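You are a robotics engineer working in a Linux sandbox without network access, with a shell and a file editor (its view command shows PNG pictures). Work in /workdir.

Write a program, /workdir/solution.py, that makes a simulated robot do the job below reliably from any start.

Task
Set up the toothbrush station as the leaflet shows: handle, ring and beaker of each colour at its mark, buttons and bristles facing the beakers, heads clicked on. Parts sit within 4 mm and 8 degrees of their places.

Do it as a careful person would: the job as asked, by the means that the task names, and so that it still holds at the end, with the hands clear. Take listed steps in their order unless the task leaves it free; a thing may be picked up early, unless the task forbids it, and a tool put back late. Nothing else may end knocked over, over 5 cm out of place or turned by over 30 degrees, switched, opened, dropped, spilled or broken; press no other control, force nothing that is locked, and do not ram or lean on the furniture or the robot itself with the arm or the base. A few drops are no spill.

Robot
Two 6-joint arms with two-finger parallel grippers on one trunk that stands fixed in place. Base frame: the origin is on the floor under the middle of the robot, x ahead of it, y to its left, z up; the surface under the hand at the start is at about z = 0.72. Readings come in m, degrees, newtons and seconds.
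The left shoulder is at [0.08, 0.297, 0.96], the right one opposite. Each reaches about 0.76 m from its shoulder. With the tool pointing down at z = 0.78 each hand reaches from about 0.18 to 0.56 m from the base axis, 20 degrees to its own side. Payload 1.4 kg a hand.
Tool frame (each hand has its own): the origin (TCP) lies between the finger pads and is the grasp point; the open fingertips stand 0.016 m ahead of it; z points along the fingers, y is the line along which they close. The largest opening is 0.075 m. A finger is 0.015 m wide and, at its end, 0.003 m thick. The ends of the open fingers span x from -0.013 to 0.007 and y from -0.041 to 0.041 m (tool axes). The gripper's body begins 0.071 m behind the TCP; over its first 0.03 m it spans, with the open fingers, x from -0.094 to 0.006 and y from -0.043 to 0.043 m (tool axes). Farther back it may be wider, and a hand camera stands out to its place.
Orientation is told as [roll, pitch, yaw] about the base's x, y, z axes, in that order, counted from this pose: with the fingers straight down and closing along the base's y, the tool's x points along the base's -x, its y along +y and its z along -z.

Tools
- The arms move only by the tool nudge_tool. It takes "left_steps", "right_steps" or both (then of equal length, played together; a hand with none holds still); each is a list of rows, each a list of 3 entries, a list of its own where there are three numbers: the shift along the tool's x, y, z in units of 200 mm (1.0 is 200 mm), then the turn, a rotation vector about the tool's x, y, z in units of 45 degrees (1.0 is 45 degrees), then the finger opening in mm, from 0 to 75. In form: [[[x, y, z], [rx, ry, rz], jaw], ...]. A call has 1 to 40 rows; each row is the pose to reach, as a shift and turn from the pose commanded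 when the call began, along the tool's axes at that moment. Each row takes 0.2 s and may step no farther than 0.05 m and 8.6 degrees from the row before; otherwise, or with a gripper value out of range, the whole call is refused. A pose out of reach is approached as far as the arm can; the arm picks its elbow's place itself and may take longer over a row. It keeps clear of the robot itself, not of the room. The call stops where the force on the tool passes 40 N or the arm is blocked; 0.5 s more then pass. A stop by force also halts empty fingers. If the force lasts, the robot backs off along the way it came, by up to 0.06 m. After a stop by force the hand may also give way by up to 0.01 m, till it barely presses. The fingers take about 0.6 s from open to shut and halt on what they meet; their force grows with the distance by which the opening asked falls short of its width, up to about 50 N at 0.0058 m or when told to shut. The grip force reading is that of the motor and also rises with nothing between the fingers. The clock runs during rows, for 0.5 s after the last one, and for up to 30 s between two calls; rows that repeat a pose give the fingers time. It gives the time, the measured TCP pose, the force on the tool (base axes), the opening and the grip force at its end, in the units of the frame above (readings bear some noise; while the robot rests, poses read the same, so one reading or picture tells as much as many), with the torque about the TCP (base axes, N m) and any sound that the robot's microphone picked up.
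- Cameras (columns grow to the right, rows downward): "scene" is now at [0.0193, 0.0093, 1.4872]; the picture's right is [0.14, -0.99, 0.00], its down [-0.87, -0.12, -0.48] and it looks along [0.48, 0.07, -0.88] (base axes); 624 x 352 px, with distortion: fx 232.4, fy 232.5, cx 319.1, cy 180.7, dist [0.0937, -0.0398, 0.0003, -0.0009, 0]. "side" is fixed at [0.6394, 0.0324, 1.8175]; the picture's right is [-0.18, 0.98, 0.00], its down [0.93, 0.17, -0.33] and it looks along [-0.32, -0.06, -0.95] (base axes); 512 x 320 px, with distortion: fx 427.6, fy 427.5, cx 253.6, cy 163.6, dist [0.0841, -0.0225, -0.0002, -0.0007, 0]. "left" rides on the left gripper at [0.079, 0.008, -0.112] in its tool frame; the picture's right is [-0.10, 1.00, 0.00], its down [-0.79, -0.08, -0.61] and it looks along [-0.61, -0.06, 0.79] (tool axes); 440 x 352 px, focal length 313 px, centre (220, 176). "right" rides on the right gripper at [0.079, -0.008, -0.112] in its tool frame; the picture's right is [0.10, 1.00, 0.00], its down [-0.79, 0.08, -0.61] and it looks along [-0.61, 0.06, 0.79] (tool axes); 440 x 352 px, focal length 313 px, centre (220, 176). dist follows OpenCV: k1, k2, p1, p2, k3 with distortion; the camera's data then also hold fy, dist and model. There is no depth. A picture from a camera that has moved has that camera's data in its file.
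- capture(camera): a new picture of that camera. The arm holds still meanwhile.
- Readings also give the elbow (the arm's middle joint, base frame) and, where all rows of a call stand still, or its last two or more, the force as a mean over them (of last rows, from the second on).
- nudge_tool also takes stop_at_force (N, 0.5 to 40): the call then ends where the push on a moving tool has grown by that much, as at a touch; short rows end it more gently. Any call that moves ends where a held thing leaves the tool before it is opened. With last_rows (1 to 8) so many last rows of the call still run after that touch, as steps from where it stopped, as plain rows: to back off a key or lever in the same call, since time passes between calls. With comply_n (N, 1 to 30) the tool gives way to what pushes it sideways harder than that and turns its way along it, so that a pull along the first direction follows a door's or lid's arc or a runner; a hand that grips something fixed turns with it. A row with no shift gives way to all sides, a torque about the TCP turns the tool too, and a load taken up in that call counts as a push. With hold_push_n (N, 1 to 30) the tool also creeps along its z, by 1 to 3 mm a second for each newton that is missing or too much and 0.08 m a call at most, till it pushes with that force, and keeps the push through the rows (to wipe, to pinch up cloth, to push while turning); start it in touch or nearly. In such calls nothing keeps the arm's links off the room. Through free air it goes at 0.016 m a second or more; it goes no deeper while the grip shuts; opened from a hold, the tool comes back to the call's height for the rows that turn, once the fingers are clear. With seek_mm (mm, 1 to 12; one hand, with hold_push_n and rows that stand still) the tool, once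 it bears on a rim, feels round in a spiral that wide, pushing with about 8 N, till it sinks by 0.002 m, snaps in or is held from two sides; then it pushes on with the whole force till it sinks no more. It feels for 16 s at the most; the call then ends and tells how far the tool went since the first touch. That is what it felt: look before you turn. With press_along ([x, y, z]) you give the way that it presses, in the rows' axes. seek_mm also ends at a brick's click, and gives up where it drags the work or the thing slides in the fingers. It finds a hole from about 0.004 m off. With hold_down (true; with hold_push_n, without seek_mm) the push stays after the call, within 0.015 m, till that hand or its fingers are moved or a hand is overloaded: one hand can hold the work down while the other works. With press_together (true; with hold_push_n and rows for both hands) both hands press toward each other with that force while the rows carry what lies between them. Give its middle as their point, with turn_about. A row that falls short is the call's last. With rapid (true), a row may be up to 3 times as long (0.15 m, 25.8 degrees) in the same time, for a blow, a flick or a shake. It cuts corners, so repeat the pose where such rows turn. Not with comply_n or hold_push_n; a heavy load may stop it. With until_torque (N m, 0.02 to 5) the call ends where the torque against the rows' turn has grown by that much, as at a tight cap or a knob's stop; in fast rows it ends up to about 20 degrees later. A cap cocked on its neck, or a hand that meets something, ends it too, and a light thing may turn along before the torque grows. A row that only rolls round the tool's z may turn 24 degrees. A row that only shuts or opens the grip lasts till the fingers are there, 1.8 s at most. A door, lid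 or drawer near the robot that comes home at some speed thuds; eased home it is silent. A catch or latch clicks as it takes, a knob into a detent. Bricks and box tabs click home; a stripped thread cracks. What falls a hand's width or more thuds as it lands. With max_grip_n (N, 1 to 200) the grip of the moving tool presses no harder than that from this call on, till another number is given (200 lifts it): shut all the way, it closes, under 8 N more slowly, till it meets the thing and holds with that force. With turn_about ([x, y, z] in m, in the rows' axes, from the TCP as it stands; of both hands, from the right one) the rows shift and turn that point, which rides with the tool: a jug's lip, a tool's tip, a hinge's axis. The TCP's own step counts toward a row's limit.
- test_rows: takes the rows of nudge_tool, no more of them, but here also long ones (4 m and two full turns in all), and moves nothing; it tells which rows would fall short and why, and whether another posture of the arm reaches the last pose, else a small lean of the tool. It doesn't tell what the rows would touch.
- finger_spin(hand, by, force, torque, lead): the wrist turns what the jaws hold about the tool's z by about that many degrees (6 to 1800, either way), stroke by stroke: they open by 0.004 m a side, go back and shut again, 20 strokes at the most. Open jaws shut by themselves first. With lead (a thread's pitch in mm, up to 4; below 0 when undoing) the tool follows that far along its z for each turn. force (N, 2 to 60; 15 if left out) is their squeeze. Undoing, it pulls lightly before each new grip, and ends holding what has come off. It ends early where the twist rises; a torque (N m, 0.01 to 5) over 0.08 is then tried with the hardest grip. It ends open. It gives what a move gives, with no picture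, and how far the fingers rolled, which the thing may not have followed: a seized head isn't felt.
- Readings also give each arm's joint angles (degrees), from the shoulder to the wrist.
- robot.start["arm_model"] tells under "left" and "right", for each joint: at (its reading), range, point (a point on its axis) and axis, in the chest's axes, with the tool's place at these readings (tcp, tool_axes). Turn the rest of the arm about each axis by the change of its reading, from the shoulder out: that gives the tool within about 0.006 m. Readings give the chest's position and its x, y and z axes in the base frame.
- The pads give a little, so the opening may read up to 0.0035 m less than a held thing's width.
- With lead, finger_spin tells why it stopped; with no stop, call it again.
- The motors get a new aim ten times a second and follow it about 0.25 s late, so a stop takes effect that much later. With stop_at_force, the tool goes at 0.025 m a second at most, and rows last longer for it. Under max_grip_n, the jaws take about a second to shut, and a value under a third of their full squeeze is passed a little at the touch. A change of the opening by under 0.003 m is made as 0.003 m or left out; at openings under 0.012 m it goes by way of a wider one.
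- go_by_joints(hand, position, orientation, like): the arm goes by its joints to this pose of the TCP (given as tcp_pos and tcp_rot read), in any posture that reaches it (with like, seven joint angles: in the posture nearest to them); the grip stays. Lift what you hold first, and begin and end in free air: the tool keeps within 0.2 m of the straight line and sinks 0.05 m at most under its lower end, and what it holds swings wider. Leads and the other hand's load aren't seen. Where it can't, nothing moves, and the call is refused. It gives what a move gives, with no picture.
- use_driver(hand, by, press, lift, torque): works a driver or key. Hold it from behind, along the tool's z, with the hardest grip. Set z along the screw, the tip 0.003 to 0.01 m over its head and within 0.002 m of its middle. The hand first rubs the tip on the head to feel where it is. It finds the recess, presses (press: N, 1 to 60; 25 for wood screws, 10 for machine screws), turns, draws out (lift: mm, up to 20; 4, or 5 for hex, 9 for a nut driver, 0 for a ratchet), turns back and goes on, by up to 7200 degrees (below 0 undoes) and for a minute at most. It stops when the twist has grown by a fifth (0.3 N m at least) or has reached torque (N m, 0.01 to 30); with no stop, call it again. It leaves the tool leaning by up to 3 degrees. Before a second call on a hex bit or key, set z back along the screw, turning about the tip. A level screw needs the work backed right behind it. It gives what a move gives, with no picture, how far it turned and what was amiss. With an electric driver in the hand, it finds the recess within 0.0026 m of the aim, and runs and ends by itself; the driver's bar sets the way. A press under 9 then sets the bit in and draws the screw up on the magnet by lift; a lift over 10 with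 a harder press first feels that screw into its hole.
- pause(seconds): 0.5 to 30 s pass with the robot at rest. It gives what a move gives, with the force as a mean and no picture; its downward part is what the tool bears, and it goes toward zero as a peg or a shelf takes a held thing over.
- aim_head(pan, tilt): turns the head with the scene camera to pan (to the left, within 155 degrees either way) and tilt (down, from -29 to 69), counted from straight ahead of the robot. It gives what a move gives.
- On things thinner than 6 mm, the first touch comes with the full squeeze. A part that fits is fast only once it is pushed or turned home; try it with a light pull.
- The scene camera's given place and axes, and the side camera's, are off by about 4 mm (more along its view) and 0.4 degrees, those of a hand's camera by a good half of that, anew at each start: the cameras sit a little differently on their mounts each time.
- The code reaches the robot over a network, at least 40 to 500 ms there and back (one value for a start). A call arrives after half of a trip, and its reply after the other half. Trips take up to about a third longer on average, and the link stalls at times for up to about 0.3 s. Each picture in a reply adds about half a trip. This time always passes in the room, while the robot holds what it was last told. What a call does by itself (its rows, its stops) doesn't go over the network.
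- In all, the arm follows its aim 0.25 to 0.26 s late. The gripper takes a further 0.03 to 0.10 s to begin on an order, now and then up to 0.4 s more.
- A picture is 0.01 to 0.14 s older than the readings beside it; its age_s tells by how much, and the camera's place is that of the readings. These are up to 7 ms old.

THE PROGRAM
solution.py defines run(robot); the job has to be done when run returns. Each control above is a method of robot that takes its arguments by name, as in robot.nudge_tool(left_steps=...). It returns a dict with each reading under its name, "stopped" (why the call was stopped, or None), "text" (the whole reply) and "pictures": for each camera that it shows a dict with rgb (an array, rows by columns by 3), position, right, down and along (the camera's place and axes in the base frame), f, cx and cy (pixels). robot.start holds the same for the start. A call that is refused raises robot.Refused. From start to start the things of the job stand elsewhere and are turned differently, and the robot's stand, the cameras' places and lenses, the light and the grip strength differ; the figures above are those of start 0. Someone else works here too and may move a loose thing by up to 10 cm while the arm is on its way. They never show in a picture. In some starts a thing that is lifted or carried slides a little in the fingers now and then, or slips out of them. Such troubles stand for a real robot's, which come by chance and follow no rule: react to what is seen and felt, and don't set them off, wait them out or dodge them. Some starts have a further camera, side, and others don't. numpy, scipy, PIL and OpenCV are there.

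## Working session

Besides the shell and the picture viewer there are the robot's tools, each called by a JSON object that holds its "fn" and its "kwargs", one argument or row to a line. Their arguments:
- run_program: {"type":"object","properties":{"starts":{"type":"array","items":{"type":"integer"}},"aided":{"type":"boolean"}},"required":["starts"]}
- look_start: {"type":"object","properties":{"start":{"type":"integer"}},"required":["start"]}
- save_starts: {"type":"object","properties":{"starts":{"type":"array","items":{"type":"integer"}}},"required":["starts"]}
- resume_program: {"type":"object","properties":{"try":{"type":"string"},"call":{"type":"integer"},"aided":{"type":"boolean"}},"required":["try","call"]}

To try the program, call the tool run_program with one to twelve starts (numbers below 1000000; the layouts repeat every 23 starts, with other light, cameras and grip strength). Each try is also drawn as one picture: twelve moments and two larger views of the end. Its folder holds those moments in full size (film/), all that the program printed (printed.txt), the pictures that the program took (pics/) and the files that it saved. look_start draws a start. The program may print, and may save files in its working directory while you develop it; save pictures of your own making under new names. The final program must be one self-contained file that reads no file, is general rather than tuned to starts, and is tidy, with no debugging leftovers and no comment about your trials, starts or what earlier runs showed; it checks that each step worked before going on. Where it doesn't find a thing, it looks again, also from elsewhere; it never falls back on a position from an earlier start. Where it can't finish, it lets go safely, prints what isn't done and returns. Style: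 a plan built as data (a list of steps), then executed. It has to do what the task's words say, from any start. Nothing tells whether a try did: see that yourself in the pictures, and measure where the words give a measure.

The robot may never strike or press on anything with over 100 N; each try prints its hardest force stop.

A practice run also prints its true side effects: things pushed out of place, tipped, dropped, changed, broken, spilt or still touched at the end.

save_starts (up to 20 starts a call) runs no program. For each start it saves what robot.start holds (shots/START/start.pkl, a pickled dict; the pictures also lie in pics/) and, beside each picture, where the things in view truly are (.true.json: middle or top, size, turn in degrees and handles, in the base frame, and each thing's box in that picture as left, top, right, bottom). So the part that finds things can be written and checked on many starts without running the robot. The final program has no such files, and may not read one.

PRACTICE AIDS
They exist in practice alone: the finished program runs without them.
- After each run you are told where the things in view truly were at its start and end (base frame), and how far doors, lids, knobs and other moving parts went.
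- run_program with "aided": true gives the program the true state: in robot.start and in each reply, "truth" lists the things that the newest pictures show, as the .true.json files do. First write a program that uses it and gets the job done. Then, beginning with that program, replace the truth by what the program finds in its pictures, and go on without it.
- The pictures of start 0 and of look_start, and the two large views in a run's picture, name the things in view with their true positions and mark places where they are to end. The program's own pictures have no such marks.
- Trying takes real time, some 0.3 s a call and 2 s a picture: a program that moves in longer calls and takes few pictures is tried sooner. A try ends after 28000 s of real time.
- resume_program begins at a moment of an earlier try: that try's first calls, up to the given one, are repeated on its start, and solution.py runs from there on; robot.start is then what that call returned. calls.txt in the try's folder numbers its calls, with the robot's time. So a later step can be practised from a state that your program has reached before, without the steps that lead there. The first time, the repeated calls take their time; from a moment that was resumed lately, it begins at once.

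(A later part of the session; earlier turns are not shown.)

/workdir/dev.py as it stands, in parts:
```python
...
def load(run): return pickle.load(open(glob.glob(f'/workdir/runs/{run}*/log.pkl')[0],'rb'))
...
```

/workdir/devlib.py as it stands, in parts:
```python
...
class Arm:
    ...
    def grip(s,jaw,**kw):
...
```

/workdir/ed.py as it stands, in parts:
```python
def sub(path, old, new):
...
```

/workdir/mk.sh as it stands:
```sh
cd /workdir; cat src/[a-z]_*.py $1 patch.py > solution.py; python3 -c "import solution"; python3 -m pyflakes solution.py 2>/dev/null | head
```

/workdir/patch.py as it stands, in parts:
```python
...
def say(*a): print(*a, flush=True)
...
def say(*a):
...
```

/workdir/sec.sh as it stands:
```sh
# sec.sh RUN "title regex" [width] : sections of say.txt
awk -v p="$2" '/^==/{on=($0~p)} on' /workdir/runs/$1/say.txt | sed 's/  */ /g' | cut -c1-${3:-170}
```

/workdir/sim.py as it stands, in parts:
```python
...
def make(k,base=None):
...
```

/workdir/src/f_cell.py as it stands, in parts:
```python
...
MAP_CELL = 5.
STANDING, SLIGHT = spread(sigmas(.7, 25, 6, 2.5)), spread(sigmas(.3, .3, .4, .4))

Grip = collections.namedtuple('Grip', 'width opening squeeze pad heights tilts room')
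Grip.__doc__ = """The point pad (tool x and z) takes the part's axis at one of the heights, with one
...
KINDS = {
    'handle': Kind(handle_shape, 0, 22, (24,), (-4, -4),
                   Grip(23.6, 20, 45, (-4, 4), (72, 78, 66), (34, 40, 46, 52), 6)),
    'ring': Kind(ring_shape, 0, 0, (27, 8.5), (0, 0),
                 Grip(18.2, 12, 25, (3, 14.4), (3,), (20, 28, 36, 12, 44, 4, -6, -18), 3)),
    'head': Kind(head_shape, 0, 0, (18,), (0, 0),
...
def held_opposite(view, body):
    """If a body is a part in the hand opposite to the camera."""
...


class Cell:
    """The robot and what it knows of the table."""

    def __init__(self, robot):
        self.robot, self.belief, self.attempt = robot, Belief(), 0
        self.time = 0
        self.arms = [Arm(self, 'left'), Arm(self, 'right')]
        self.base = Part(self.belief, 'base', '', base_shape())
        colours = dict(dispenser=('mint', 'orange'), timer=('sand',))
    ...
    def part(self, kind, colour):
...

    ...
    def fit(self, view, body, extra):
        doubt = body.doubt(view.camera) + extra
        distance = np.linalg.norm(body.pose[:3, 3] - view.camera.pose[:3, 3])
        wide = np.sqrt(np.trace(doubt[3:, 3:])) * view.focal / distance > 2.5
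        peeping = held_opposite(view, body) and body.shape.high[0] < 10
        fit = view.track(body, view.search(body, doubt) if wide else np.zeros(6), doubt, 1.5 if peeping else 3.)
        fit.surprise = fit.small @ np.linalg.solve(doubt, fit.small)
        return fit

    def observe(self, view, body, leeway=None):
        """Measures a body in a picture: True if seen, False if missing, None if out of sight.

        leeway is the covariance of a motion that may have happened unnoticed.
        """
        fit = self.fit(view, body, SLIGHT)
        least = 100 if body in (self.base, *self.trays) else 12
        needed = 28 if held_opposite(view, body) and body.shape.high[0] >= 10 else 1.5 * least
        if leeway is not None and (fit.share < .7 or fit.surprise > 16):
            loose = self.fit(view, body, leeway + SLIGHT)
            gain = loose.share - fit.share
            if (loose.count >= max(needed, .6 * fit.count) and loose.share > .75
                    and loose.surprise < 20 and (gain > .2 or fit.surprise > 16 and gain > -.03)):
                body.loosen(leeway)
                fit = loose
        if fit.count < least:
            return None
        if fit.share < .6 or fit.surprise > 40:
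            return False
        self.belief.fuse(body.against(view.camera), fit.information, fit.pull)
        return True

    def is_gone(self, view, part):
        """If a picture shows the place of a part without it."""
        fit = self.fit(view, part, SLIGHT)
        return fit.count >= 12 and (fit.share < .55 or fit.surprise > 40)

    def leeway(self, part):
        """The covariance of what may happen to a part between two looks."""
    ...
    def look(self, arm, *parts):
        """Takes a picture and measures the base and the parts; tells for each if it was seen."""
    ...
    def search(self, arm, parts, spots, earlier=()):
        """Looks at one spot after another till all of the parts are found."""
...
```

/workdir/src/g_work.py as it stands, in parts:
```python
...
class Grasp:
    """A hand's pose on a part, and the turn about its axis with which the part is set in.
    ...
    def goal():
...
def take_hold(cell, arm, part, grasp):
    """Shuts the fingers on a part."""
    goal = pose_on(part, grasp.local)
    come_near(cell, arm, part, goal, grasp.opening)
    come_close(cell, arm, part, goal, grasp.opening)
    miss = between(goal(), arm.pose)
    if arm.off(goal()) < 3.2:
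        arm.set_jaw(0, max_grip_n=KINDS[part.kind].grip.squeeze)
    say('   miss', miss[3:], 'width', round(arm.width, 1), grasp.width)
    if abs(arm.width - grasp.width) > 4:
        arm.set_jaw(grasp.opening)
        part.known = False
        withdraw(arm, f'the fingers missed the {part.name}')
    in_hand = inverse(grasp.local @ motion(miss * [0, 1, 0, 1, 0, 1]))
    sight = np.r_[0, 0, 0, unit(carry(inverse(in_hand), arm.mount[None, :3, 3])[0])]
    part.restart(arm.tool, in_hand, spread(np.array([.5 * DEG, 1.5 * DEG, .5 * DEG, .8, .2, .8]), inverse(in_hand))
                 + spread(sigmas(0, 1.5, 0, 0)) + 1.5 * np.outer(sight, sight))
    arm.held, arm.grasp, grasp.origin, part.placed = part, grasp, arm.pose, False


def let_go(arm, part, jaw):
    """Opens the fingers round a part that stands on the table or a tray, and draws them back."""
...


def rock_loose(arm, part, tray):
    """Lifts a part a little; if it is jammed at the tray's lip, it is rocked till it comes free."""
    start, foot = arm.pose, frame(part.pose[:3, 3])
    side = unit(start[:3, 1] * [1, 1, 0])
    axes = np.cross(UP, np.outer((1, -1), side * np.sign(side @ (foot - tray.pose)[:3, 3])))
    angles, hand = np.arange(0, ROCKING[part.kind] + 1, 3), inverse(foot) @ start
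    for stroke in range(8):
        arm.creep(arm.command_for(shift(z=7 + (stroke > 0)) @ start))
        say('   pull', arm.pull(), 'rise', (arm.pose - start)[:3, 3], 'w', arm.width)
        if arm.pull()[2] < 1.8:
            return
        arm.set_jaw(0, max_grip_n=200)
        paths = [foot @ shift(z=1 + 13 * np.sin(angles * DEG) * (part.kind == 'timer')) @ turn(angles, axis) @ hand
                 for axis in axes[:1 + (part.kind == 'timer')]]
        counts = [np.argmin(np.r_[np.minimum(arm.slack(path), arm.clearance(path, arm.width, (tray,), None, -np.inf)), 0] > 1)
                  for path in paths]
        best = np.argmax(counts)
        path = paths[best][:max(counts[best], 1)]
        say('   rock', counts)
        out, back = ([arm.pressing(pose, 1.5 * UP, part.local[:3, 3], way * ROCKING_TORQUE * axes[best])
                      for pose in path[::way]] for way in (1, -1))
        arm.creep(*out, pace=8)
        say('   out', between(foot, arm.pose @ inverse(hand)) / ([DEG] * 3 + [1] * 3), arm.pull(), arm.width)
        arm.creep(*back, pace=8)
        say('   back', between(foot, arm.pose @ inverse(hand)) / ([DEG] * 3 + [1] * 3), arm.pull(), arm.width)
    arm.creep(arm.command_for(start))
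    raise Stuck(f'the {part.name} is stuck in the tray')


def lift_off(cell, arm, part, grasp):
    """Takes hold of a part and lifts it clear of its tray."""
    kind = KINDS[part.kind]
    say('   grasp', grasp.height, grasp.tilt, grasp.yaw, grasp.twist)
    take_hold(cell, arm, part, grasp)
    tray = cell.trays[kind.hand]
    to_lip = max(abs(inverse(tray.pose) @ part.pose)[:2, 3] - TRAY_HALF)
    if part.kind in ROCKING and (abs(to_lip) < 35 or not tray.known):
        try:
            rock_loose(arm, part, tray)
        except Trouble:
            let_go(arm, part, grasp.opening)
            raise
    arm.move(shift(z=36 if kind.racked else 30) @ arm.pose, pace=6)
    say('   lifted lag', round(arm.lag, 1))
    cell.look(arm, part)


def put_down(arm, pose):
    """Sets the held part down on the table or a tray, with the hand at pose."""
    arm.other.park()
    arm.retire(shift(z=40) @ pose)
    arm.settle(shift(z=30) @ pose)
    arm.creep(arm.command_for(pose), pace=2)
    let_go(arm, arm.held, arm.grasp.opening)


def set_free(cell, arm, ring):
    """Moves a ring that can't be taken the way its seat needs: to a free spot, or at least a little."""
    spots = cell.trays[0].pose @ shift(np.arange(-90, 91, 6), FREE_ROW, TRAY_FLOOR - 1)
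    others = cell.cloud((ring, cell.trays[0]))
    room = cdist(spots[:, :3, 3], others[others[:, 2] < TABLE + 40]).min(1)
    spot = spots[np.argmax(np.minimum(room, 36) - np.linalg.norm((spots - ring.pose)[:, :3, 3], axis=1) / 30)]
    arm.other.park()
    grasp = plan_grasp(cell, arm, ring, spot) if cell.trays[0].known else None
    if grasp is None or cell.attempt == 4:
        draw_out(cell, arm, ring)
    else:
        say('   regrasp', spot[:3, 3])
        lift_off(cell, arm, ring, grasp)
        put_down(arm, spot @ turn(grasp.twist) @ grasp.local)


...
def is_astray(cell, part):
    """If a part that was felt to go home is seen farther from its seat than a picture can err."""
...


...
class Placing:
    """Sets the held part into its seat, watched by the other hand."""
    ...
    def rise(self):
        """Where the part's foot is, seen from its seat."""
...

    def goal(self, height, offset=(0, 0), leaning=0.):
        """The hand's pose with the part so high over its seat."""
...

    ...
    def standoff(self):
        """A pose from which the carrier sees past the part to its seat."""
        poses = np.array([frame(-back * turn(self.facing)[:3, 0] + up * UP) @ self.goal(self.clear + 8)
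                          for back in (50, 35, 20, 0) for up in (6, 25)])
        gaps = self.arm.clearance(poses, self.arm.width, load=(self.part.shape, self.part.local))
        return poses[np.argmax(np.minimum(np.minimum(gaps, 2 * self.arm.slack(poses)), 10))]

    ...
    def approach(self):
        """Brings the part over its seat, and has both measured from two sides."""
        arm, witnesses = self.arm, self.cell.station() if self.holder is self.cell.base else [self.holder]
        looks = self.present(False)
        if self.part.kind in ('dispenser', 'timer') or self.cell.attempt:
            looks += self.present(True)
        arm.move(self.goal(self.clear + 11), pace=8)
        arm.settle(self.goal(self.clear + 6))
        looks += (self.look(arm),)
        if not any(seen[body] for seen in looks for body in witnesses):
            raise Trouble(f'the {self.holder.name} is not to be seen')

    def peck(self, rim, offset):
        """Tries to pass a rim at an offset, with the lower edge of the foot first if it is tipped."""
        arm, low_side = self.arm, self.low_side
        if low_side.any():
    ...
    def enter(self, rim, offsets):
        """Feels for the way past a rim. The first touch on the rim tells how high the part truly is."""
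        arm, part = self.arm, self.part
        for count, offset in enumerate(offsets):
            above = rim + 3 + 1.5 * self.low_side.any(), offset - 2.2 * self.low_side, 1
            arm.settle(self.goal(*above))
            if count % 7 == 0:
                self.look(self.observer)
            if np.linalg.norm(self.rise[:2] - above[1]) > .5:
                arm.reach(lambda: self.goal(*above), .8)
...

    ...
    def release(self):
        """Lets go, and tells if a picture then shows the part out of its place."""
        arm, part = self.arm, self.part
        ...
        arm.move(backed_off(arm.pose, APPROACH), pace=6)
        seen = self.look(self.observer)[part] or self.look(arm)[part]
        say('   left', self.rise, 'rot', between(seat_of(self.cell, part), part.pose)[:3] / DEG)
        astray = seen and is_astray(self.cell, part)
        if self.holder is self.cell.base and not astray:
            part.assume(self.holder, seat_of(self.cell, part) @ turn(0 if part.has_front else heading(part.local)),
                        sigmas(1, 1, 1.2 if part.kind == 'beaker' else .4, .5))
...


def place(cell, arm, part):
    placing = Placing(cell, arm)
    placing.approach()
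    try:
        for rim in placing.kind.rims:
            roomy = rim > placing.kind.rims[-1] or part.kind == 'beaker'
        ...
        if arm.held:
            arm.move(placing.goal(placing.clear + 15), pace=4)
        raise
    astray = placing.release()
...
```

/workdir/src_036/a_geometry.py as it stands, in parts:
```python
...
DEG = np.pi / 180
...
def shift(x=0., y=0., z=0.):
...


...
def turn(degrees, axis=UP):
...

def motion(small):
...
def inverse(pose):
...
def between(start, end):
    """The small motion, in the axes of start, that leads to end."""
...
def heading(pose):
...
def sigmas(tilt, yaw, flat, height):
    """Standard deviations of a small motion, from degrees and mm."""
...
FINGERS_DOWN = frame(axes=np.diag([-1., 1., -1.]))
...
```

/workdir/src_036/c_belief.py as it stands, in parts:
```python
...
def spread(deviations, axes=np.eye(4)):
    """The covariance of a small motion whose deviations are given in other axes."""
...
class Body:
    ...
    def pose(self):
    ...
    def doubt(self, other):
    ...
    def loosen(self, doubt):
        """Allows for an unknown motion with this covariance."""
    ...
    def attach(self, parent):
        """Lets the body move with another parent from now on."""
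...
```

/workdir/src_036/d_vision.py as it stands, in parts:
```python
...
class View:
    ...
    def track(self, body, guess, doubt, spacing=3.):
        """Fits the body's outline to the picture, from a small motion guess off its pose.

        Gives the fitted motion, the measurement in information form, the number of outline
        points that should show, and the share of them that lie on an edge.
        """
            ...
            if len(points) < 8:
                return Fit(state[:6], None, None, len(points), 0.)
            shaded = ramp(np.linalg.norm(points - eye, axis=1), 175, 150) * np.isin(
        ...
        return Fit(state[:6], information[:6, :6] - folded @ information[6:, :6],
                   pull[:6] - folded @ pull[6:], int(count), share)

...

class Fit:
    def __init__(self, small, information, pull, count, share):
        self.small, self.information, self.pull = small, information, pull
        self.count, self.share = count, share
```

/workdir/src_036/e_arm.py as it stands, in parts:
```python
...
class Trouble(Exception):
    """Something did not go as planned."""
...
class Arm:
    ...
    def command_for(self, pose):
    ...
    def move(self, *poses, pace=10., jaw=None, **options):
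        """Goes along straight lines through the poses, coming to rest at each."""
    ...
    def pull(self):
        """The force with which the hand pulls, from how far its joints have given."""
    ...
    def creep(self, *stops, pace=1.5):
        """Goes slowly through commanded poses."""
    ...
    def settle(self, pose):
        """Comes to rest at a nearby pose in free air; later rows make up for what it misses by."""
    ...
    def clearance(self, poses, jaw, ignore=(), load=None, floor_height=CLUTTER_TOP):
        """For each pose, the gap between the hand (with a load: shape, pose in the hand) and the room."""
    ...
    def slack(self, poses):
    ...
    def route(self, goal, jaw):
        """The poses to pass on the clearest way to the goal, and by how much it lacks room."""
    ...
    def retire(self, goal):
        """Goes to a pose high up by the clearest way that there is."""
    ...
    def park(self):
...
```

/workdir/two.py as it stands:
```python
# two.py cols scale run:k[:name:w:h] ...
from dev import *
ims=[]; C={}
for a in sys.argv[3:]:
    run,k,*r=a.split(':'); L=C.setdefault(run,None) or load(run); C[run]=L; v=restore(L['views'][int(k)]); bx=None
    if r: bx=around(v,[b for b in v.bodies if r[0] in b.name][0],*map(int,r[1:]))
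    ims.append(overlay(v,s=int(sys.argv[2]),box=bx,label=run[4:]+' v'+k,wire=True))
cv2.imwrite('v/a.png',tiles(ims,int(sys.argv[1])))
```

```bash
cd /workdir && cp -r src src_042 && cat > /tmp/e.py <<'EOF'
from ed import *
sub(F, "STANDING, SLIGHT = spread(sigmas(.7, 25, 6, 2.5)), spread(sigmas(.3, .3, .4, .4))\n",
 "STANDING, SLIGHT = spread(sigmas(.7, 25, 6, 2.5)), spread(sigmas(.3, .3, .4, .4))\nSLIDES, SWINGS = (0, 12, 24, 36, 48, -12), (0, -14, 14, -28, 28)\n")
sub(F, """                body.loosen(leeway)
                fit = loose
""", """                body.loosen(leeway)
                fit = loose
        if fit.count >= least and fit.share < .8 and may_slide(body):
            fit = self.trace_slide(view, body, fit)
""")
sub(F, """    def is_gone(self, view, part):""", """    def trace_slide(self, view, part, fit):
        \"\"\"Moves a held part to where it has slid or swung in the fingers, if it has; gives the fit there.\"\"\"
        held = best = part.local
        to_beat = max(1.12 * fit.count * fit.share + 8, 22)
        for angle, depth in itertools.product(SWINGS, SLIDES):
            if angle and depth == 0 and fit.share > .6:
                break
            part.local = turn(angle, (0, 1, 0)) @ held @ shift(z=-depth)
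            other = self.fit(view, part, self.leeway(part) + SLIGHT)
            if other.share > .7 and other.surprise < 20 and other.count * other.share > to_beat:
                best, fit, to_beat = part.local @ motion(other.small), other, other.count * other.share
        part.local = best
        if best is held:
            return fit
        say('   slid', part.name, between(held, best) / ([DEG] * 3 + [1] * 3))
        part.loosen(self.leeway(part))
        return self.track(view, part, np.zeros(6), part.doubt(view.camera) + SLIGHT)

    def is_gone(self, view, part):""")
sub(F, """        peeping = held_opposite(view, body) and body.shape.high[0] < 10
        fit = view.track(body, view.search(body, doubt) if wide else np.zeros(6), doubt, 1.5 if peeping else 3.)
        fit.surprise = fit.small @ np.linalg.solve(doubt, fit.small)
        return fit
""", """        peeping = held_opposite(view, body) and body.shape.high[0] < 10
        return view.track(body, view.search(body, doubt) if wide else np.zeros(6), doubt, 1.5 if peeping else 3.)
""")
sub(F, "return self.track(view, part, np.zeros(6), part.doubt(view.camera) + SLIGHT)", "return view.track(part, np.zeros(6), part.doubt(view.camera) + SLIGHT)")
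sub(D, "return Fit(state[:6], None, None, len(points), 0.)", "return Fit(state[:6], None, None, len(points), 0., 0.)")
sub(D, "pull[:6] - folded @ pull[6:], int(count), share)", "pull[:6] - folded @ pull[6:], int(count), share, state[:6] @ prior[:6, :6] @ state[:6])")
sub(D, """        points that should show, and the share of them that lie on an edge.""", """        points that should show, the share of them that lie on an edge, and how surprising the motion is.""")
sub(D, """class Fit:
    def __init__(self, small, information, pull, count, share):
        self.small, self.information, self.pull = small, information, pull
        self.count, self.share = count, share
""", """Fit = collections.namedtuple('Fit', 'small information pull count share surprise')
""")
sub(F, """class Cell:""", """def may_slide(body):
    \"\"\"If a body is a held part that is long enough to slide in the fingers without leaving them.\"\"\"
    return (isinstance(body, Part) and isinstance(body.parent, Tool)
            and body.kind in ('handle', 'dispenser', 'timer', 'beaker'))


class Cell:""")
sub(G, "arm.held, arm.grasp, grasp.origin, part.placed = part, grasp, arm.pose, False", "arm.held, arm.grasp, grasp.origin, part.placed = part, grasp, part.pose, False")
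sub(G, """    arm.move(shift(z=36 if kind.racked else 30) @ arm.pose, pace=6)
    say('   lifted lag', round(arm.lag, 1))
    cell.look(arm, part)
""", """    taken = part.local
    arm.move(shift(z=36 if kind.racked else 30) @ arm.pose, pace=6)
    say('   lifted lag', round(arm.lag, 1))
    cell.look(arm, part)
    if between(taken, part.local)[5] < -10 and cell.attempt < 4:
        set_down(arm, grasp.origin)
        raise Trouble(f'the {part.name} slid in the fingers')
""")
sub(G, '''def put_down(arm, pose):
    """Sets the held part down on the table or a tray, with the hand at pose."""
    arm.other.park()
    arm.retire(shift(z=40) @ pose)
    arm.settle(shift(z=30) @ pose)
    arm.creep(arm.command_for(pose), pace=2)
    let_go(arm, arm.held, arm.grasp.opening)
''', '''def put_down(arm, pose):
    """Carries the held part to a pose on the table or a tray, and sets it down."""
    hand = pose @ inverse(arm.held.local)
    arm.other.park()
    arm.retire(shift(z=40) @ hand)
    arm.settle(shift(z=30) @ hand)
    set_down(arm, pose)
''')
sub(G, '''def rock_loose(''', '''def set_down(arm, pose):
    """Lowers the held part to a pose just below it, and lets go."""
    arm.creep(arm.command_for(pose @ inverse(arm.held.local)), pace=2)
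    let_go(arm, arm.held, arm.grasp.opening)


def rock_loose(''')
sub(G, "put_down(arm, spot @ turn(grasp.twist) @ grasp.local)", "put_down(arm, spot @ turn(grasp.twist))")
sub(G, "for back in (50, 35, 20, 0) for up in (6, 25)])", "for back in (50, 35, 20, 0) for up in ((25, 40) if may_slide(self.part) else (6, 25))])")
sub(G, """            raise Trouble(f'the {self.holder.name} is not to be seen')
""", """            raise Trouble(f'the {self.holder.name} is not to be seen')
        verdicts = [seen[self.part] for seen in looks[1:]]
        if may_slide(self.part) and False in verdicts and not any(verdicts) and self.cell.attempt < 2:
            raise Trouble(f'the {self.part.name} has shifted in the fingers')
""")
sub(G, '''        """Lets go, and tells if a picture then shows the part out of its place."""''', '''        """Lets go, and tells if the pictures then show the part out of its place."""''')
sub(G, """        seen = self.look(self.observer)[part] or self.look(arm)[part]
""", """        seen = self.look(self.observer)[part]
        again = seen or self.look(arm)[part]
        if seen is again is False and self.holder is self.cell.base:
            part.known = False
""")
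sub(G, "astray = seen and is_astray(self.cell, part)", "astray = not part.known or again and is_astray(self.cell, part)")
sub(G, """    placing.approach()
    try:
""", """    try:
        placing.approach()
""")
sub(G, "            arm.move(placing.goal(placing.clear + 15), pace=4)\n", "            arm.move(shift(z=max(placing.clear + 15 - placing.rise[2], 15)) @ arm.pose, pace=4)\n")
sub(G, """            if count % 7 == 0:
                self.look(self.observer)
""", """            if count % 7 == 0 and self.look(self.observer)[part] is False and may_slide(part):
                self.look(arm)
""")
EOF
python3 /tmp/e.py && sh mk.sh; grep -n "origin" src/*.py; cat ed.py; sh sec.sh 042_start409 "blue ring" 150 | grep -v vantage | head -60
```

```text
src/a_geometry.py:8:followed by a shift. A part's frame has its origin at its foot, z up and -y to its front.
src/g_work.py:38:        self.width, self.opening, self.origin = grip.width, min(grip.width + grip.opening, OPEN), None
src/g_work.py:236:    arm.held, arm.grasp, grasp.origin, part.placed = part, grasp, part.pose, False
src/g_work.py:300:        set_down(arm, grasp.origin)
src/i_plan.py:136:                    put_down(arm, arm.grasp.origin)
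def sub(path, old, new):
    s=open(path).read(); assert s.count(old)==1,(path,s.count(old),old[:60]); open(path,'w').write(s.replace(old,new))
def cut(path, a, b, new):
    s=open(path).read(); i=s.index(a); j=s.index(b,i) if b else len(s); open(path,'w').write(s[:i]+new+s[j:])
A,B,C,D,E,F,G,H,I=['/workdir/src/'+n+'.py' for n in 'a_geometry b_shapes c_belief d_vision e_arm f_cell g_work h_base i_plan'.split()]
== set in the blue ring 0 422s
 #183 v62 L: base n163 0.92 x1 d1.3; left tray n227 0.96 x0 d0.3
 draw out -90.62318091119947 22.0 14.0 [-14. 0. 0.]
 #186 v63 L: base n180 0.81 x1 d0.7; left tray n165 0.65 x13/n155 0.92 x1 d5.2; blue ring n29 1.00 x1 d0.8
 felt 4.4 lag 8.9
 #192 v64 L: base n110 0.68 x2/n109 0.68 x2 d1.5; blue ring n34 0.94 x3 d1.1
 drawn [-13. 0.2 0.1] [-0.5 -0.3 2.5]
 #202 v65 L: base n191 0.80 x0 d0.3; blue ring MISS n34 0.23 x0/n32 0.15 x0 d3.7
! set in the blue ring the blue ring did not come along #202
== set in the blue ring 1 483s
 #204 v66 L: 
 #206 v67 L: base n155 0.88 x3 d2.2
 #208 v68 L: base n173 0.85 x1 d1.6
 #210 v69 L: 
 #212 v70 L: base n208 0.85 x1 d1.0
 #214 v71 L: 
 #216 v72 L: 
 #218 v73 L: base n216 0.74 x1 d0.8
 #220 v74 L: base n150 0.89 x1 d1.4
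 #222 v75 L: 
 #224 v76 L: base n381 0.86 x0 d0.6
 #226 v77 L: 
 #228 v78 L: base n298 0.90 x0 d0.5
! set in the blue ring the blue ring is not to be seen #228
== set in the blue ring 2 540s
 #230 v79 L: 
 found blue ring [209.9 268.2 720.5] -89 err [-5.1 0.2 0.5]
 #232 v80 L: base n204 0.96 x0 d0.6; left tray n208 1.00 x26/n207 0.99 x1 d6.9
 gone blue ring [209.9 268.3 720.5]
 #234 v81 L: 
 found blue ring [210. 268. 720.5] -88 err [-5. -0. 0.5]
 grasp 3 -18 168.45222136696697 0.0
 #237 v82 L: left tray n116 0.97 x3 d1.9; blue ring n35 1.00 x5 d2.8
 felt 0.9 lag 5.5
 #243 v83 L: blue ring n40 1.00 x33/n40 1.00 x1 d4.7
 miss [2.4 3.4 0.6] width 30.5 18.2
! set in the blue ring the fingers missed the blue ring #250
== set in the blue ring 3 907s
 #396 v123 L: 
 found blue ring [210.6 264.4 720.5] -86 err [-5.4 1.4 0.5]
 #398 v124 L: base n162 0.97 x1 d1.0; left tray n210 0.99 x1 d0.9
 grasp 3 -18 176.19002075212265 -10.0
! set in the blue ring the left hand fell short of its goal #399
== set in the blue ring 4 925s
 #401 v125 L: left tray n165 1.00 x3 d1.4
 draw out -86.18936488879194 22.0 14.0 [-12.1 7. 0. ]
 #403 v126 L: base n150 0.79 x1 d0.8; left tray n104 0.93 x3 d0.9; blue ring n35 0.89 x2 d1.7
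 felt -0.7 lag 3.7
 #409 v127 L: blue ring n41 0.93 x2 d1.2
 drawn [-12.8 8. -0.3] [ 0.3 0.7 -0.7]
 #419 v128 L: base n168 0.83 x1 d1.0; blue ring n34 0.94 x0 d3.0
 grasp 3 -18 389.8536542305012 -230.0
 #421 v129 L: blue ring n35 1.00 x0 d0.4
 felt 1.2 lag 5.7
 #427 v130 L: blue ring n40 0.97 x2 d1.0
 miss [ 0.2 -0. -0.6] width 18.1 18.2
 pull [-1.2 -0.3 0.9] rise [-0.1 0.8 6.9] w 18.1
 lifted lag 1.0
 #435 v131 L: blue ring n35 0.74 x1 d1.5
 #440 v132 R: base n131 0.98 x1 d1.4; blue handle n81 0.99 x0 d0.2; pink handle n65 0.91 x0 d0.1; green handle n66 0.95 x0 d0.2; yellow handle n16 1.0
```

```bash
cd /workdir && grep -E '^(!|==)' runs/042_start409/say.txt | cut -c1-110 | sed -n 8,40p; tail -5 runs/042_start409/printed.txt | cut -c1-300; sh sec.sh 042_start409 "blue ring [456]" 150 | grep -v vantage | tail -n +18 | head -30; rm -f v/a.png; python3 two.py 4 2 042_start409:63:blue\ ring:100:80 042_start409:65:blue\ ring:100:80 042_start409:66 042_start409:83:blue\ ring:100:80
```

```text
== set in the blue ring 0 422s
! set in the blue ring the blue ring did not come along #202
== set in the blue ring 1 483s
! set in the blue ring the blue ring is not to be seen #228
== set in the blue ring 2 540s
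! set in the blue ring the fingers missed the blue ring #250
== set in the pink ring 0 589s
== set in the green ring 0 671s
== set in the yellow ring 0 820s
== set in the blue ring 3 907s
! set in the blue ring the left hand fell short of its goal #399
== set in the blue ring 4 925s
! set in the blue ring the left hand has no clear way #441
== set in the blue ring 5 1030s
! set in the blue ring the left hand has no clear way #444
== set in the blue ring 6 1040s
! set in the blue ring the left hand has no clear way #447
== set in the blue head 0 1067s
! set in the blue head its ring is not in place #452
== set in the blue head 1 1067s
! set in the blue head its ring is not in place #452
== set in the blue head 2 1067s
! set in the blue head its ring is not in place #452
== set in the pink head 0 1067s
== set in the green head 0 1143s
== set in the yellow head 0 1228s
== set in the blue head 3 1311s
! set in the blue head its ring is not in place #545
== set in the blue head 4 1311s
! set in the blue head its ring is not in place #545
== set in the mint dispenser 0 1311s
== set in the orange dispenser 0 1393s
== set in the sand timer 0 1477s
Not done: set in the blue ring (the left hand has no clear way)
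Not done: set in the blue head (its ring is not in place)
real 2425s cpu 116s
! set in the blue ring the left hand has no clear way #441
== set in the blue ring 5 1030s
 #443 v133 R: base n142 0.99 x1 d0.9; blue handle n79 1.00 x0 d0.1; pink handle n65 0.92 x0 d0.1; green handle n65 0.94 x0 d0.1; yellow handle n15 1.0
! set in the blue ring the left hand has no clear way #444
== set in the blue ring 6 1040s
 #446 v134 R: base n138 0.99 x1 d0.9; blue handle n79 0.99 x0 d0.1; pink handle n64 0.88 x0 d0.0; green handle n65 0.97 x0 d0.2; yellow handle n15 1.0
! set in the blue ring the left hand has no clear way #447
```

View /workdir/v/a.png

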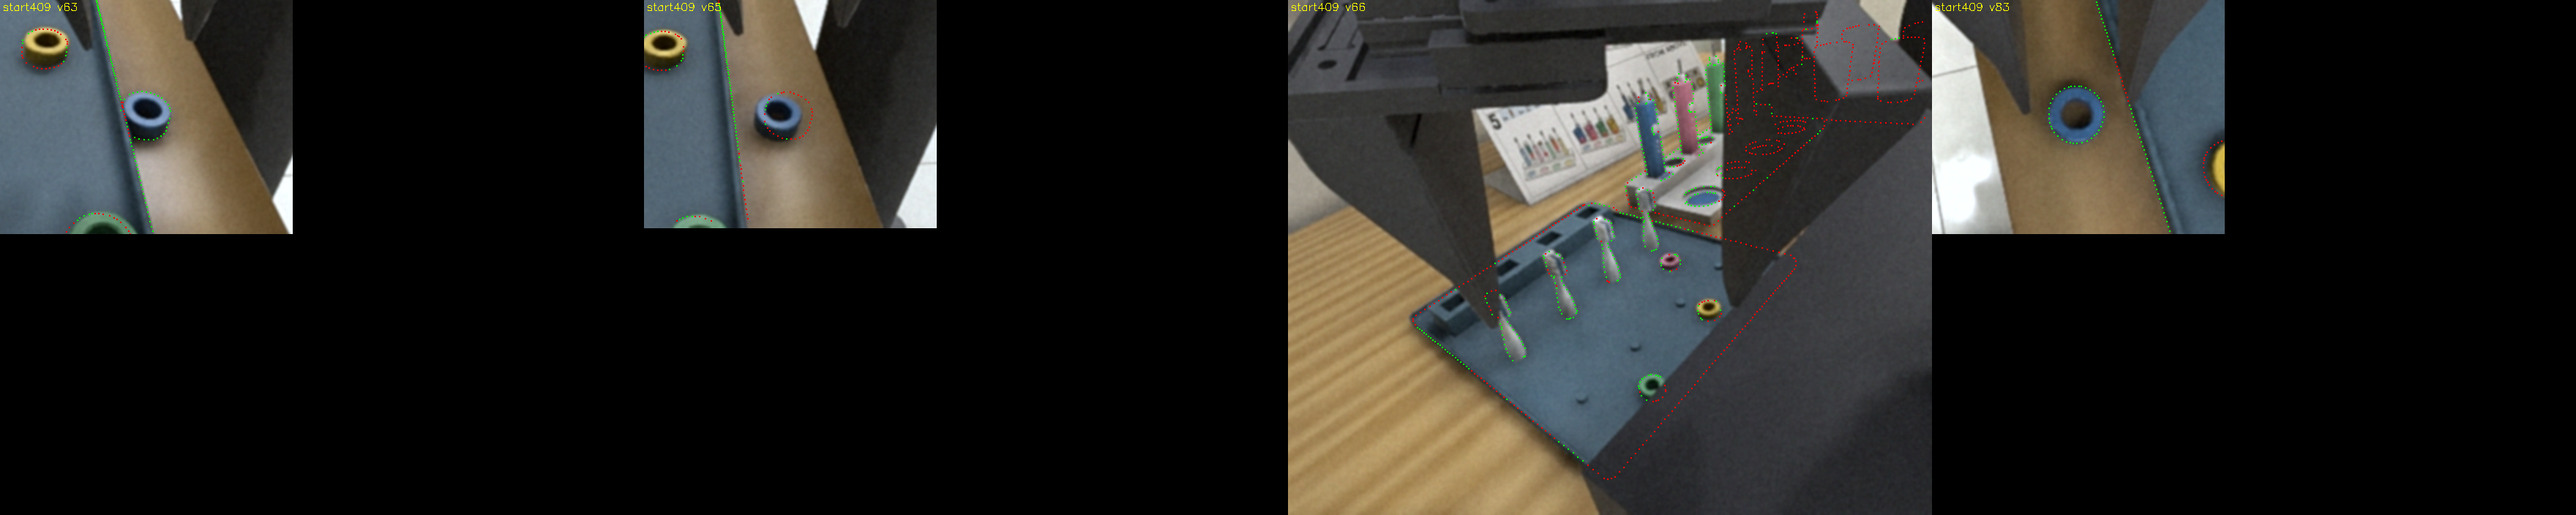

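```bash
cd /workdir && cat sim.py | cut -c1-200; cat t61.py | cut -c1-200 | head -40
```

```text
# offline kinematic run of the planners on the saved layouts
from dev import *
import dev, traceback
LAY=pickle.load(open('layouts.pkl','rb'))
VERB=[False]; CUR=[0]
def say(*a):
    if VERB[0] or "draw out" in a[0]: print(*a)
    pass
dev.say=say
class Fake:
    def __init__(s,k):
        s.start=pickle.load(open(f'shots/{k}/start.pkl','rb')); s.rep={x:v for x,v in s.start.items() if x!='pictures'}; s.t=0; s.pics=0; s.grip={}; s.trace=[]
    def nudge_tool(s,**a):
        for n in('left','right'):
            if n+'_steps' not in a: continue
            arm=[x for x in s.cell.arms if x.name==n][0]; P0=arm.reading_in(s.rep); last=P0
            for r in a[n+'_steps']:
                P=P0@motion(np.r_[np.array(r[1])*45*DEG,np.array(r[0])*200]); w=between(last,P); last=P
                assert np.linalg.norm(w[3:])<50 and np.linalg.norm(w[:3])<8.6*DEG,('row too long',w)
            s.t+=.2*len(a[n+'_steps'])+.8
            s.rep[n+'_tcp_pos']=P[:3,3]/1000; s.rep[n+'_tcp_rot']=Rotation.from_matrix((P@FINGERS_DOWN)[:3,:3]).as_euler('xyz',degrees=True)
            s.rep[n+'_width']=(r[2] if r[2]>0 else s.grip.get(n,0))/1000
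        return dict(s.rep,stopped=None,text='snap',time_s=s.t)
def make(k,base=None):
    R=Fake(k); c=Cell(R); R.cell=c; CUR[0]=R; T=LAY[k]
    for p in [c.base]+c.parts:
        t=[t for n,t in T.items() if p.kind in n and p.colour in n]
        if p.kind=='head':
            h=c.part('handle',p.colour); p.local=frame((hx-92,y0+222+62*BRUSH_COLOURS.index(p.colour),725))@turn(-90)
        else: t=t[0]; p.local=frame([t['centre'][0]*1e3,t['centre'][1]*1e3,t['foot_top_z'][0]*1e3])@turn(t['yaw'])
        p.known=True
        if p.name=='yellow handle':
            hs=[c.part('handle',x).pose[:3,3] for x in BRUSH_COLOURS]; hx=np.median([h[0] for h in hs]); y0=round((np.mean([h[1] for h in hs])-315)/50)*50
    for h,t in enumerate(c.trays): t.local=frame((hx-90,y0+315*(1-2*h),720))@turn(-90); t.known=True
    if base is not None: c.base.local=frame((*base[:2],720))@turn(base[2])
    X,Y=np.meshgrid(*c.map_axes,indexing='ij'); c.hx,c.y0=hx,y0
    bare=np.uint8((X>hx-265)&~((abs(Y-y0)>178)&(abs(Y-y0)<456)&(X>hx-237)&(X<hx+62))&~((abs(Y-y0+50)<215)&(X>hx+85+(160+y0-Y)*.16))&(X<hx+330))
    loc=carry(inverse(c.base.pose),np.c_[X.ravel(),Y.ravel(),X.ravel()*0+720]); bare|=(abs(loc[:,:2])<BASE_HALF+8).all(1).reshape(X.shape)
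    bare|=X<hx-260
    c.room=MAP_CELL*(cv2.distanceTransform(bare,cv2.DIST_L2,5)-cv2.distanceTransform(1-bare,cv2.DIST_L2,5))
    far=(bare*X).max(0); c.wall=np.array([(x+10,y,z) for x,y in zip(far[::2],c.map_axes[1][::2]) for z in TABLE+np.arange(0,300,15) if x>500])
    c.brink=np.c_[c.map_axes[1]*0+hx-275,c.map_axes[1]]
    def look(arm,*parts): R.pics+=1; return {p:True for p in (c.base,*parts)}
    c.look=look; c.observe=lambda *a:True; c.view=None
    return c,R
_pg=dev.plan_grasp
def pg(cell,arm,part,seat=None):
    g=_pg(cell,arm,part,seat_of(cell,part) if seat is None else seat)
    if g is None: cell.robot.trace.append('NOGRASP'); return g
    cell.robot.grip[arm.name]=g.width; cell.robot.trace.append(f'{part.colour[:1]}{part.kind[:4]} t{g.tilt} y{g.yaw:.0f}>{g.yaw+g.twist:.0f}'); return g
dev.plan_grasp=pg
if __name__=='__main__':
  for k in map(int,sys.argv[1:]):
    c,R=make(k); t0=time.process_time()
    for a in c.arms: a.park()
    for part in c.parts:
        arm=c.arms[KINDS[part.kind].hand]
        try: pick(c,arm,part); place(c,arm,part)
        except Trouble as e:
            print('  !',k,part.name,e); arm.held=None; arm.jaw=75
        part.restart(holder_of(c,part)[0],holder_of(c,part)[1],spread(sigmas(1,1,1,1))); part.placed=True
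    print(k,f'{R.t:.0f}s {R.pics} pics cpu {time.process_time()-t0:.0f}',' | '.join(R.trace))
from sim import *
dev.Placing.lower=lambda s: s.arm.creep(s.command(0))
dev.rock_loose=lambda *a: None
def say(*a):
    if 'draw out' in a[0]: print(*a)
dev.say=say
import __main__
rng=np.random.default_rng(0)
for trial in range(6):
    c,R=make(18)
    for a in c.arms: a.park()
    r=base_route(c); b=r[-1] if len(r) else c.base.pose; c.base.local=b
    d=frame((-5+2*trial,0,0))
    for p in c.parts+c.trays: p.local=d@p.local
    for part in c.parts[:4]:
        part.restart(holder_of(c,part)[0],holder_of(c,part)[1],spread(sigmas(1,1,1,1))); part.placed=True
    part=c.part('ring','blue'); arm=c.arms[0]; t0=time.process_time()
    for c.attempt in range(2):
        p0=part.pose[:3,3].copy()
        try: pick(c,arm,part); place(c,arm,part); break
        except Trouble as e: print('  !',part.name,e,p0,part.pose[:3,3]); arm.held=None; arm.jaw=75
    print(trial,R.trace,round(time.process_time()-t0))
```

```bash
cd /workdir && cat > replay.py <<'EOF'
from sim import *
def state(run,k,held=None):
    """a cell with the poses of view k"""
    L=load(run); s=L['views'][k]; c,R=make(int(run.split('start')[1])%23)
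    palms={r[4][0]:r[1] for r in s['bodies'] if r[0]=='palm'}
    for a in c.arms:
        P=palms[a.side]; a.tool.reading=a.command=P; a.tool.pose=P
        R.rep[a.name+'_tcp_pos']=P[:3,3]/1000; R.rep[a.name+'_tcp_rot']=Rotation.from_matrix((P@FINGERS_DOWN)[:3,:3]).as_euler('xyz',degrees=True)
    for p in [c.base]+c.trays+c.parts:
        r=[r for r in s['bodies'] if r[0]==p.name]; p.known=bool(r)
        if r: p.local=r[0][1].copy()
    if held:
        p=[p for p in c.parts if p.name==held][0]; a=c.arms[KINDS[p.kind].hand]; p.attach(a.tool); a.held=p; a.width=KINDS[p.kind].grip.width; R.grip[a.name]=a.width; a.jaw=0; R.rep[a.name+'_width']=a.width/1000
    return c,R,L
def calls(L,a,b,h='left'):
    for n,k,o,r,cmd in L['calls']:
        if a<=n<=b: print(n,k,np.round(np.array(r[h+'_tcp_pos'])*1e3),r[h+'_tcp_rot'],'cmd',cmd[h=='right'][:3,3].round(),r[h+'_joint angles'],(r['stopped'] or '')[:60],[l[:150] for l in r['text'].split('\n') if 'reach' in l or 'short' in l or 'clear' in l])
EOF
cat > t70.py <<'EOF'
from replay import *
c,R,L=state('042_start409',133,'blue ring'); a=c.arms[0]; calls(L,436,447); calls(L,399,399)
a.grasp=Grasp(a.held,3,-18,389.85); a.grasp.twist=-230
P=Placing(c,a); g=P.standoff(); print(a.pose[:3,3],heading(a.pose@FINGERS_DOWN),g[:3,3],heading(g@FINGERS_DOWN),a.slack(a.pose),a.slack(g),a.route(g,18)[1], a.clearance(np.array([a.pose,g]),18))
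for h in (0,20,40,60,100,150,200): q=shift(z=h)@a.pose; print(h,a.slack(q),a.clearance(q[None],18))
for run,t in (('042_start415','blue head'),('042_start416','blue head')):
    import subprocess,re
    L=load(run)
    for l in open(f'runs/{run}/say.txt'):
        if 'fell short' in l and 'head' in l: n=int(l.split('#')[1]); print(l.strip()); calls(L,n-2,n)
EOF
python3 t70.py | cut -c1-330
```

```text
436 nudge_tool [203. 265. 775.] [-0.7, 17.7, -60.0] cmd [203. 264. 775.] [30.9, 20.6, 0.0, 142.1, 33.2, 97.9, -27.9]  ['right hand out of reach, approached as far as the arm can: row 17 (row 17: the arm would meet the other arm; short by 0.004 m and 0.0 degrees)']
437 nudge_tool [203. 265. 775.] [-0.7, 17.7, -60.0] cmd [203. 264. 775.] [30.9, 20.6, 0.0, 142.1, 33.2, 97.9, -27.9]  ['right hand out of reach, approached as far as the arm can: row 1 (row 1: the arm would meet the other arm; short by 0.008 m and 0.0 degrees)']
438 nudge_tool [ 325.  391. 1014.] [0.0, 17.6, -59.7] cmd [203. 264. 775.] [-2.0, 11.2, 0.0, 89.6, 87.8, 105.5, -60.5]  ['left hand out of reach, approached as far as the arm can: row 15 (row 15: joint 4 at its end (1 is at the shoulder); short by 0.006 m and 0.0 degrees)']
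439 nudge_tool [ 325.  391. 1014.] [0.0, 17.6, -59.7] cmd [ 325.  390. 1013.] [-2.0, 11.2, 0.0, 89.6, 87.8, 105.5, -60.5]  []
441 nudge_tool [ 326.  391. 1014.] [0.0, 17.6, -59.7] cmd [ 325.  390. 1013.] [-2.0, 11.2, 0.0, 89.5, 87.8, 105.5, -60.5]  []
442 nudge_tool [ 326.  391. 1014.] [0.0, 17.6, -59.7] cmd [ 325.  390. 1013.] [-2.0, 11.2, 0.0, 89.5, 87.8, 105.5, -60.5]  []
444 nudge_tool [ 326.  391. 1014.] [0.1, 17.6, -59.7] cmd [ 325.  390. 1013.] [-2.0, 11.2, 0.0, 89.5, 87.8, 105.5, -60.5]  []
445 nudge_tool [ 326.  391. 1014.] [0.1, 17.6, -59.7] cmd [ 325.  390. 1013.] [-2.0, 11.2, 0.0, 89.5, 87.8, 105.5, -60.6]  []
447 nudge_tool [ 326.  391. 1014.] [0.2, 17.8, -59.7] cmd [ 325.  390. 1013.] [-2.0, 11.2, 0.0, 89.6, 87.7, 105.7, -60.6]  []
399 nudge_tool [216. 278. 820.] [-2.2, 14.7, 68.2] cmd [225. 256. 946.] [-18.0, 1.2, 0.0, 148.5, 38.1, 77.3, 49.6]  ["left hand out of reach, approached as far as the arm can: row 12 (row 12: the arm would meet the robot's body; short by 0.007 m and 3.0 degrees)"]
[ 322.54  390.01 1013.28] -59.881921839872795 [423.72  26.   924.48] 69.95802295595529 0.529521920245827 19.226619709399642 inf [60.   10.12]
0 0.529521920245827 [60.]
20 -4.110446083556496 [60.]
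40 -8.885631271345488 [60.]
60 -13.865855458592662 [60.]
100 -24.973133363700853 [60.]
150 -51.857107130094704 [60.]
200 -74.50726818954746 [60.]
! set in the blue head the left hand fell short of its goal #377
376 nudge_tool [379. 107. 902.] [5.1, -38.6, 35.0] cmd [371. 215. 778.] [42.1, 22.0, 0.0, 98.4, 55.8, 128.7, 77.5]  ['left hand out of reach, approached as far as the arm can: row 13 (row 13: the arm would meet the other arm; short by 0.011 m and 0.0 degrees)']
377 nudge_tool [379. 107. 902.] [5.1, -38.6, 35.0] cmd [378. 106. 902.] [42.1, 21.9, 0.0, 98.4, 55.7, 128.7, 77.5]  []
! set in the blue head the left hand fell short of its goal #370
369 nudge_tool [381.  60. 898.] [0.3, -35.1, 39.6] cmd [371. 163. 776.] [45.3, 27.7, 0.0, 89.9, 59.2, 124.9, 84.0]  ['left hand out of reach, approached as far as the arm can: row 13 (row 13: the arm would meet the other arm; short by 0.012 m and 1.0 degrees)']
370 nudge_tool [381.  60. 898.] [0.3, -35.1, 39.6] cmd [382.  60. 898.] [45.3, 27.7, 0.0, 89.9, 59.2, 124.9, 84.0]  []
! set in the blue head the left hand fell short of its goal #374
373 nudge_tool [381.  60. 898.] [0.2, -35.1, 39.6] cmd [382.  60. 898.] [45.3, 27.8, 0.0, 89.7, 59.2, 124.9, 84.0]  ['left hand out of reach, approached as far as the arm can: row 1 (row 1: the arm would meet the other arm; short by 0.016 m and 1.0 degrees)']
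374 nudge_tool [381.  59. 898.] [0.2, -35.1, 39.6] cmd [382.  59. 898.] [45.4, 27.9, 0.0, 89.7, 59.2, 124.9, 84.0]  []
! set in the blue head the left hand fell short of its goal #378
377 nudge_tool [381.  59. 898.] [0.2, -35.1, 39.6] cmd [382.  59. 898.] [45.4, 27.9, 0.0, 89.7, 59.2, 124.9, 84.1]  ['left hand out of reach, approached as far as the arm can: row 1 (row 1: the arm would meet the other arm; short by 0.016 m and 1.0 degrees)']
378 nudge_tool [381.  59. 898.] [0.2, -35.1, 39.6] cmd [382.  59. 898.] [45.4, 27.9, 0.0, 89.6, 59.2, 124.9, 84.1]  []
```

```bash
cd /workdir && cat > t71.py <<'EOF'
from replay import *
L=load('042_start416')
for n,k,o,r,cmd in L['calls']:
    if 362<=n<=384: print(n,*[f"{h[0]} {np.round(np.array(r[h+'_tcp_pos'])*1e3)} {np.round(r[h+'_tcp_rot'])} e{np.round(np.array(r[h+'_elbow'])*1e3)}" for h in('left','right')],[l[:5]+l[60:120] for l in r['text'].split('\n') if 'reach' in l])
import collections,re
C=collections.Counter()
for f in glob.glob('runs/0[34][72]_*/log.pkl'):
    for n,k,o,r,cmd in pickle.load(open(f,'rb'))['calls']:
        for l in r['text'].split('\n'):
            if 'out of reach' in l: C[f[5:17],l[:5],re.search(r'row \d+: ([^;(]*)',l).group(1)[-14:]]+=1
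print(' '.join(f'{k[0][9:]}{k[1][0]}:{k[2]}={v};' for k,v in sorted(C.items())))
EOF
python3 t71.py | cut -c1-2200; sh sec.sh 042_start416 "blue head" 100 | head -12
```

```text
362 l [369. 164. 745.] [  1. -36.  46.] e[ 196.  208. 1181.] r [ 332. -288.  967.] [ -6. -43.  60.] e[   6. -288. 1213.] []
364 l [370. 164. 746.] [  1. -36.  46.] e[ 196.  208. 1181.] r [ 332. -288.  967.] [ -6. -43.  60.] e[   6. -288. 1213.] []
365 l [369. 164. 775.] [  1. -36.  46.] e[ 180.  219. 1193.] r [ 332. -288.  967.] [ -6. -43.  60.] e[   6. -288. 1213.] []
367 l [369. 164. 775.] [  1. -36.  46.] e[ 180.  219. 1193.] r [457. -83. 964.] [ -6. -43. 109.] e[ 215. -248. 1181.] []
369 l [381.  60. 898.] [  0. -35.  40.] e[ 160.  199. 1194.] r [457. -83. 964.] [ -6. -43. 109.] e[ 215. -248. 1181.] ['left w 13 (row 13: the arm would meet the other arm; short by 0.0']
370 l [381.  60. 898.] [  0. -35.  40.] e[ 160.  199. 1194.] r [ 340. -401. 1040.] [ -2. -29.  -8.] e[  33. -290. 1219.] []
371 l [381.  60. 898.] [  0. -35.  40.] e[ 160.  199. 1194.] r [457. -85. 964.] [ -6. -43. 108.] e[ 216. -248. 1181.] []
373 l [381.  60. 898.] [  0. -35.  40.] e[ 161.  198. 1193.] r [457. -85. 964.] [ -6. -43. 108.] e[ 216. -248. 1181.] ['left w 1 (row 1: the arm would meet the other arm; short by 0.016']
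374 l [381.  59. 898.] [  0. -35.  40.] e[ 161.  198. 1193.] r [ 339. -400. 1039.] [ -2. -29.  -8.] e[  32. -290. 1219.] []
375 l [381.  59. 898.] [  0. -35.  40.] e[ 161.  198. 1193.] r [458. -84. 965.] [ -6. -43. 108.] e[ 215. -248. 1181.] []
377 l [381.  59. 898.] [  0. -35.  40.] e[ 161.  198. 1193.] r [458. -84. 965.] [ -6. -43. 108.] e[ 215. -248. 1181.] ['left w 1 (row 1: the arm would meet the other arm; short by 0.016']
378 l [381.  59. 898.] [  0. -35.  40.] e[ 161.  198. 1193.] r [ 336. -401. 1041.] [ -1. -29.  -9.] e[  31. -289. 1219.] []
379 l [381.  59. 898.] [  0. -35.  40.] e[ 161.  198. 1193.] r [434. -97. 942.] [ -7. -51. 101.] e[ 177. -268. 1204.] []
381 l [380.  26. 928.] [  0. -34.  38.] e[ 167.  180. 1183.] r [434. -97. 942.] [ -7. -51. 101.] e[ 177. -268. 1204.] []
384 l [380.  26. 928.] [  0. -34.  38.] e[ 167.  180. 1183.] r [ 291. -108. 1034.] [ -1. -39.  57.] e[  11. -334. 1212.] []
317l: the other arm=1; 317l:e robot's body=5; 400l: the other arm=1; 403r: the other arm=1; 409l: 4 at its end =1; 409l:e robot's body=2; 409r: the other arm=2; 414l: the other arm=2; 415l: the other arm=9; 415r: the other arm=3; 415r:e robot's body=14; 416l: the other arm=3; 420r: the other arm=1; 428l: the other arm=4; 428r: the other arm=1; 432l: the other arm=2;
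== set in the blue head 0 869s
 vantage [-8 340 55 0] [16 340 55 0] [-32 340 55 0]
 #355 v103 L: base n227 0.88 x0 d0.4; left tray n172 0.99 x1 d0.8
 grasp 16 36 130.0 0.0
 #357 v104 L: base n119 0.91 x2 d1.2; left tray MISS n209 0.33 x4/n204 0.35 x2 d8.9; blue head n103 
 felt 1.6 lag 5.6
 #363 v105 L: blue head n45 0.98 x2 d1.0
 miss [-0. 0.8 0.8] width 14.0 13.4
 lifted lag 1.8
 #366 v106 L: blue head n33 0.89 x3 d1.3
 vantage [104 310 20 0] [96 350 28 0] [104 350 12 0]
 #368 v107 R: blue handle n43 0.86 x3 d2.4; pink handle n33 0.18 x4/n34 0.79 x2 d0.6
```

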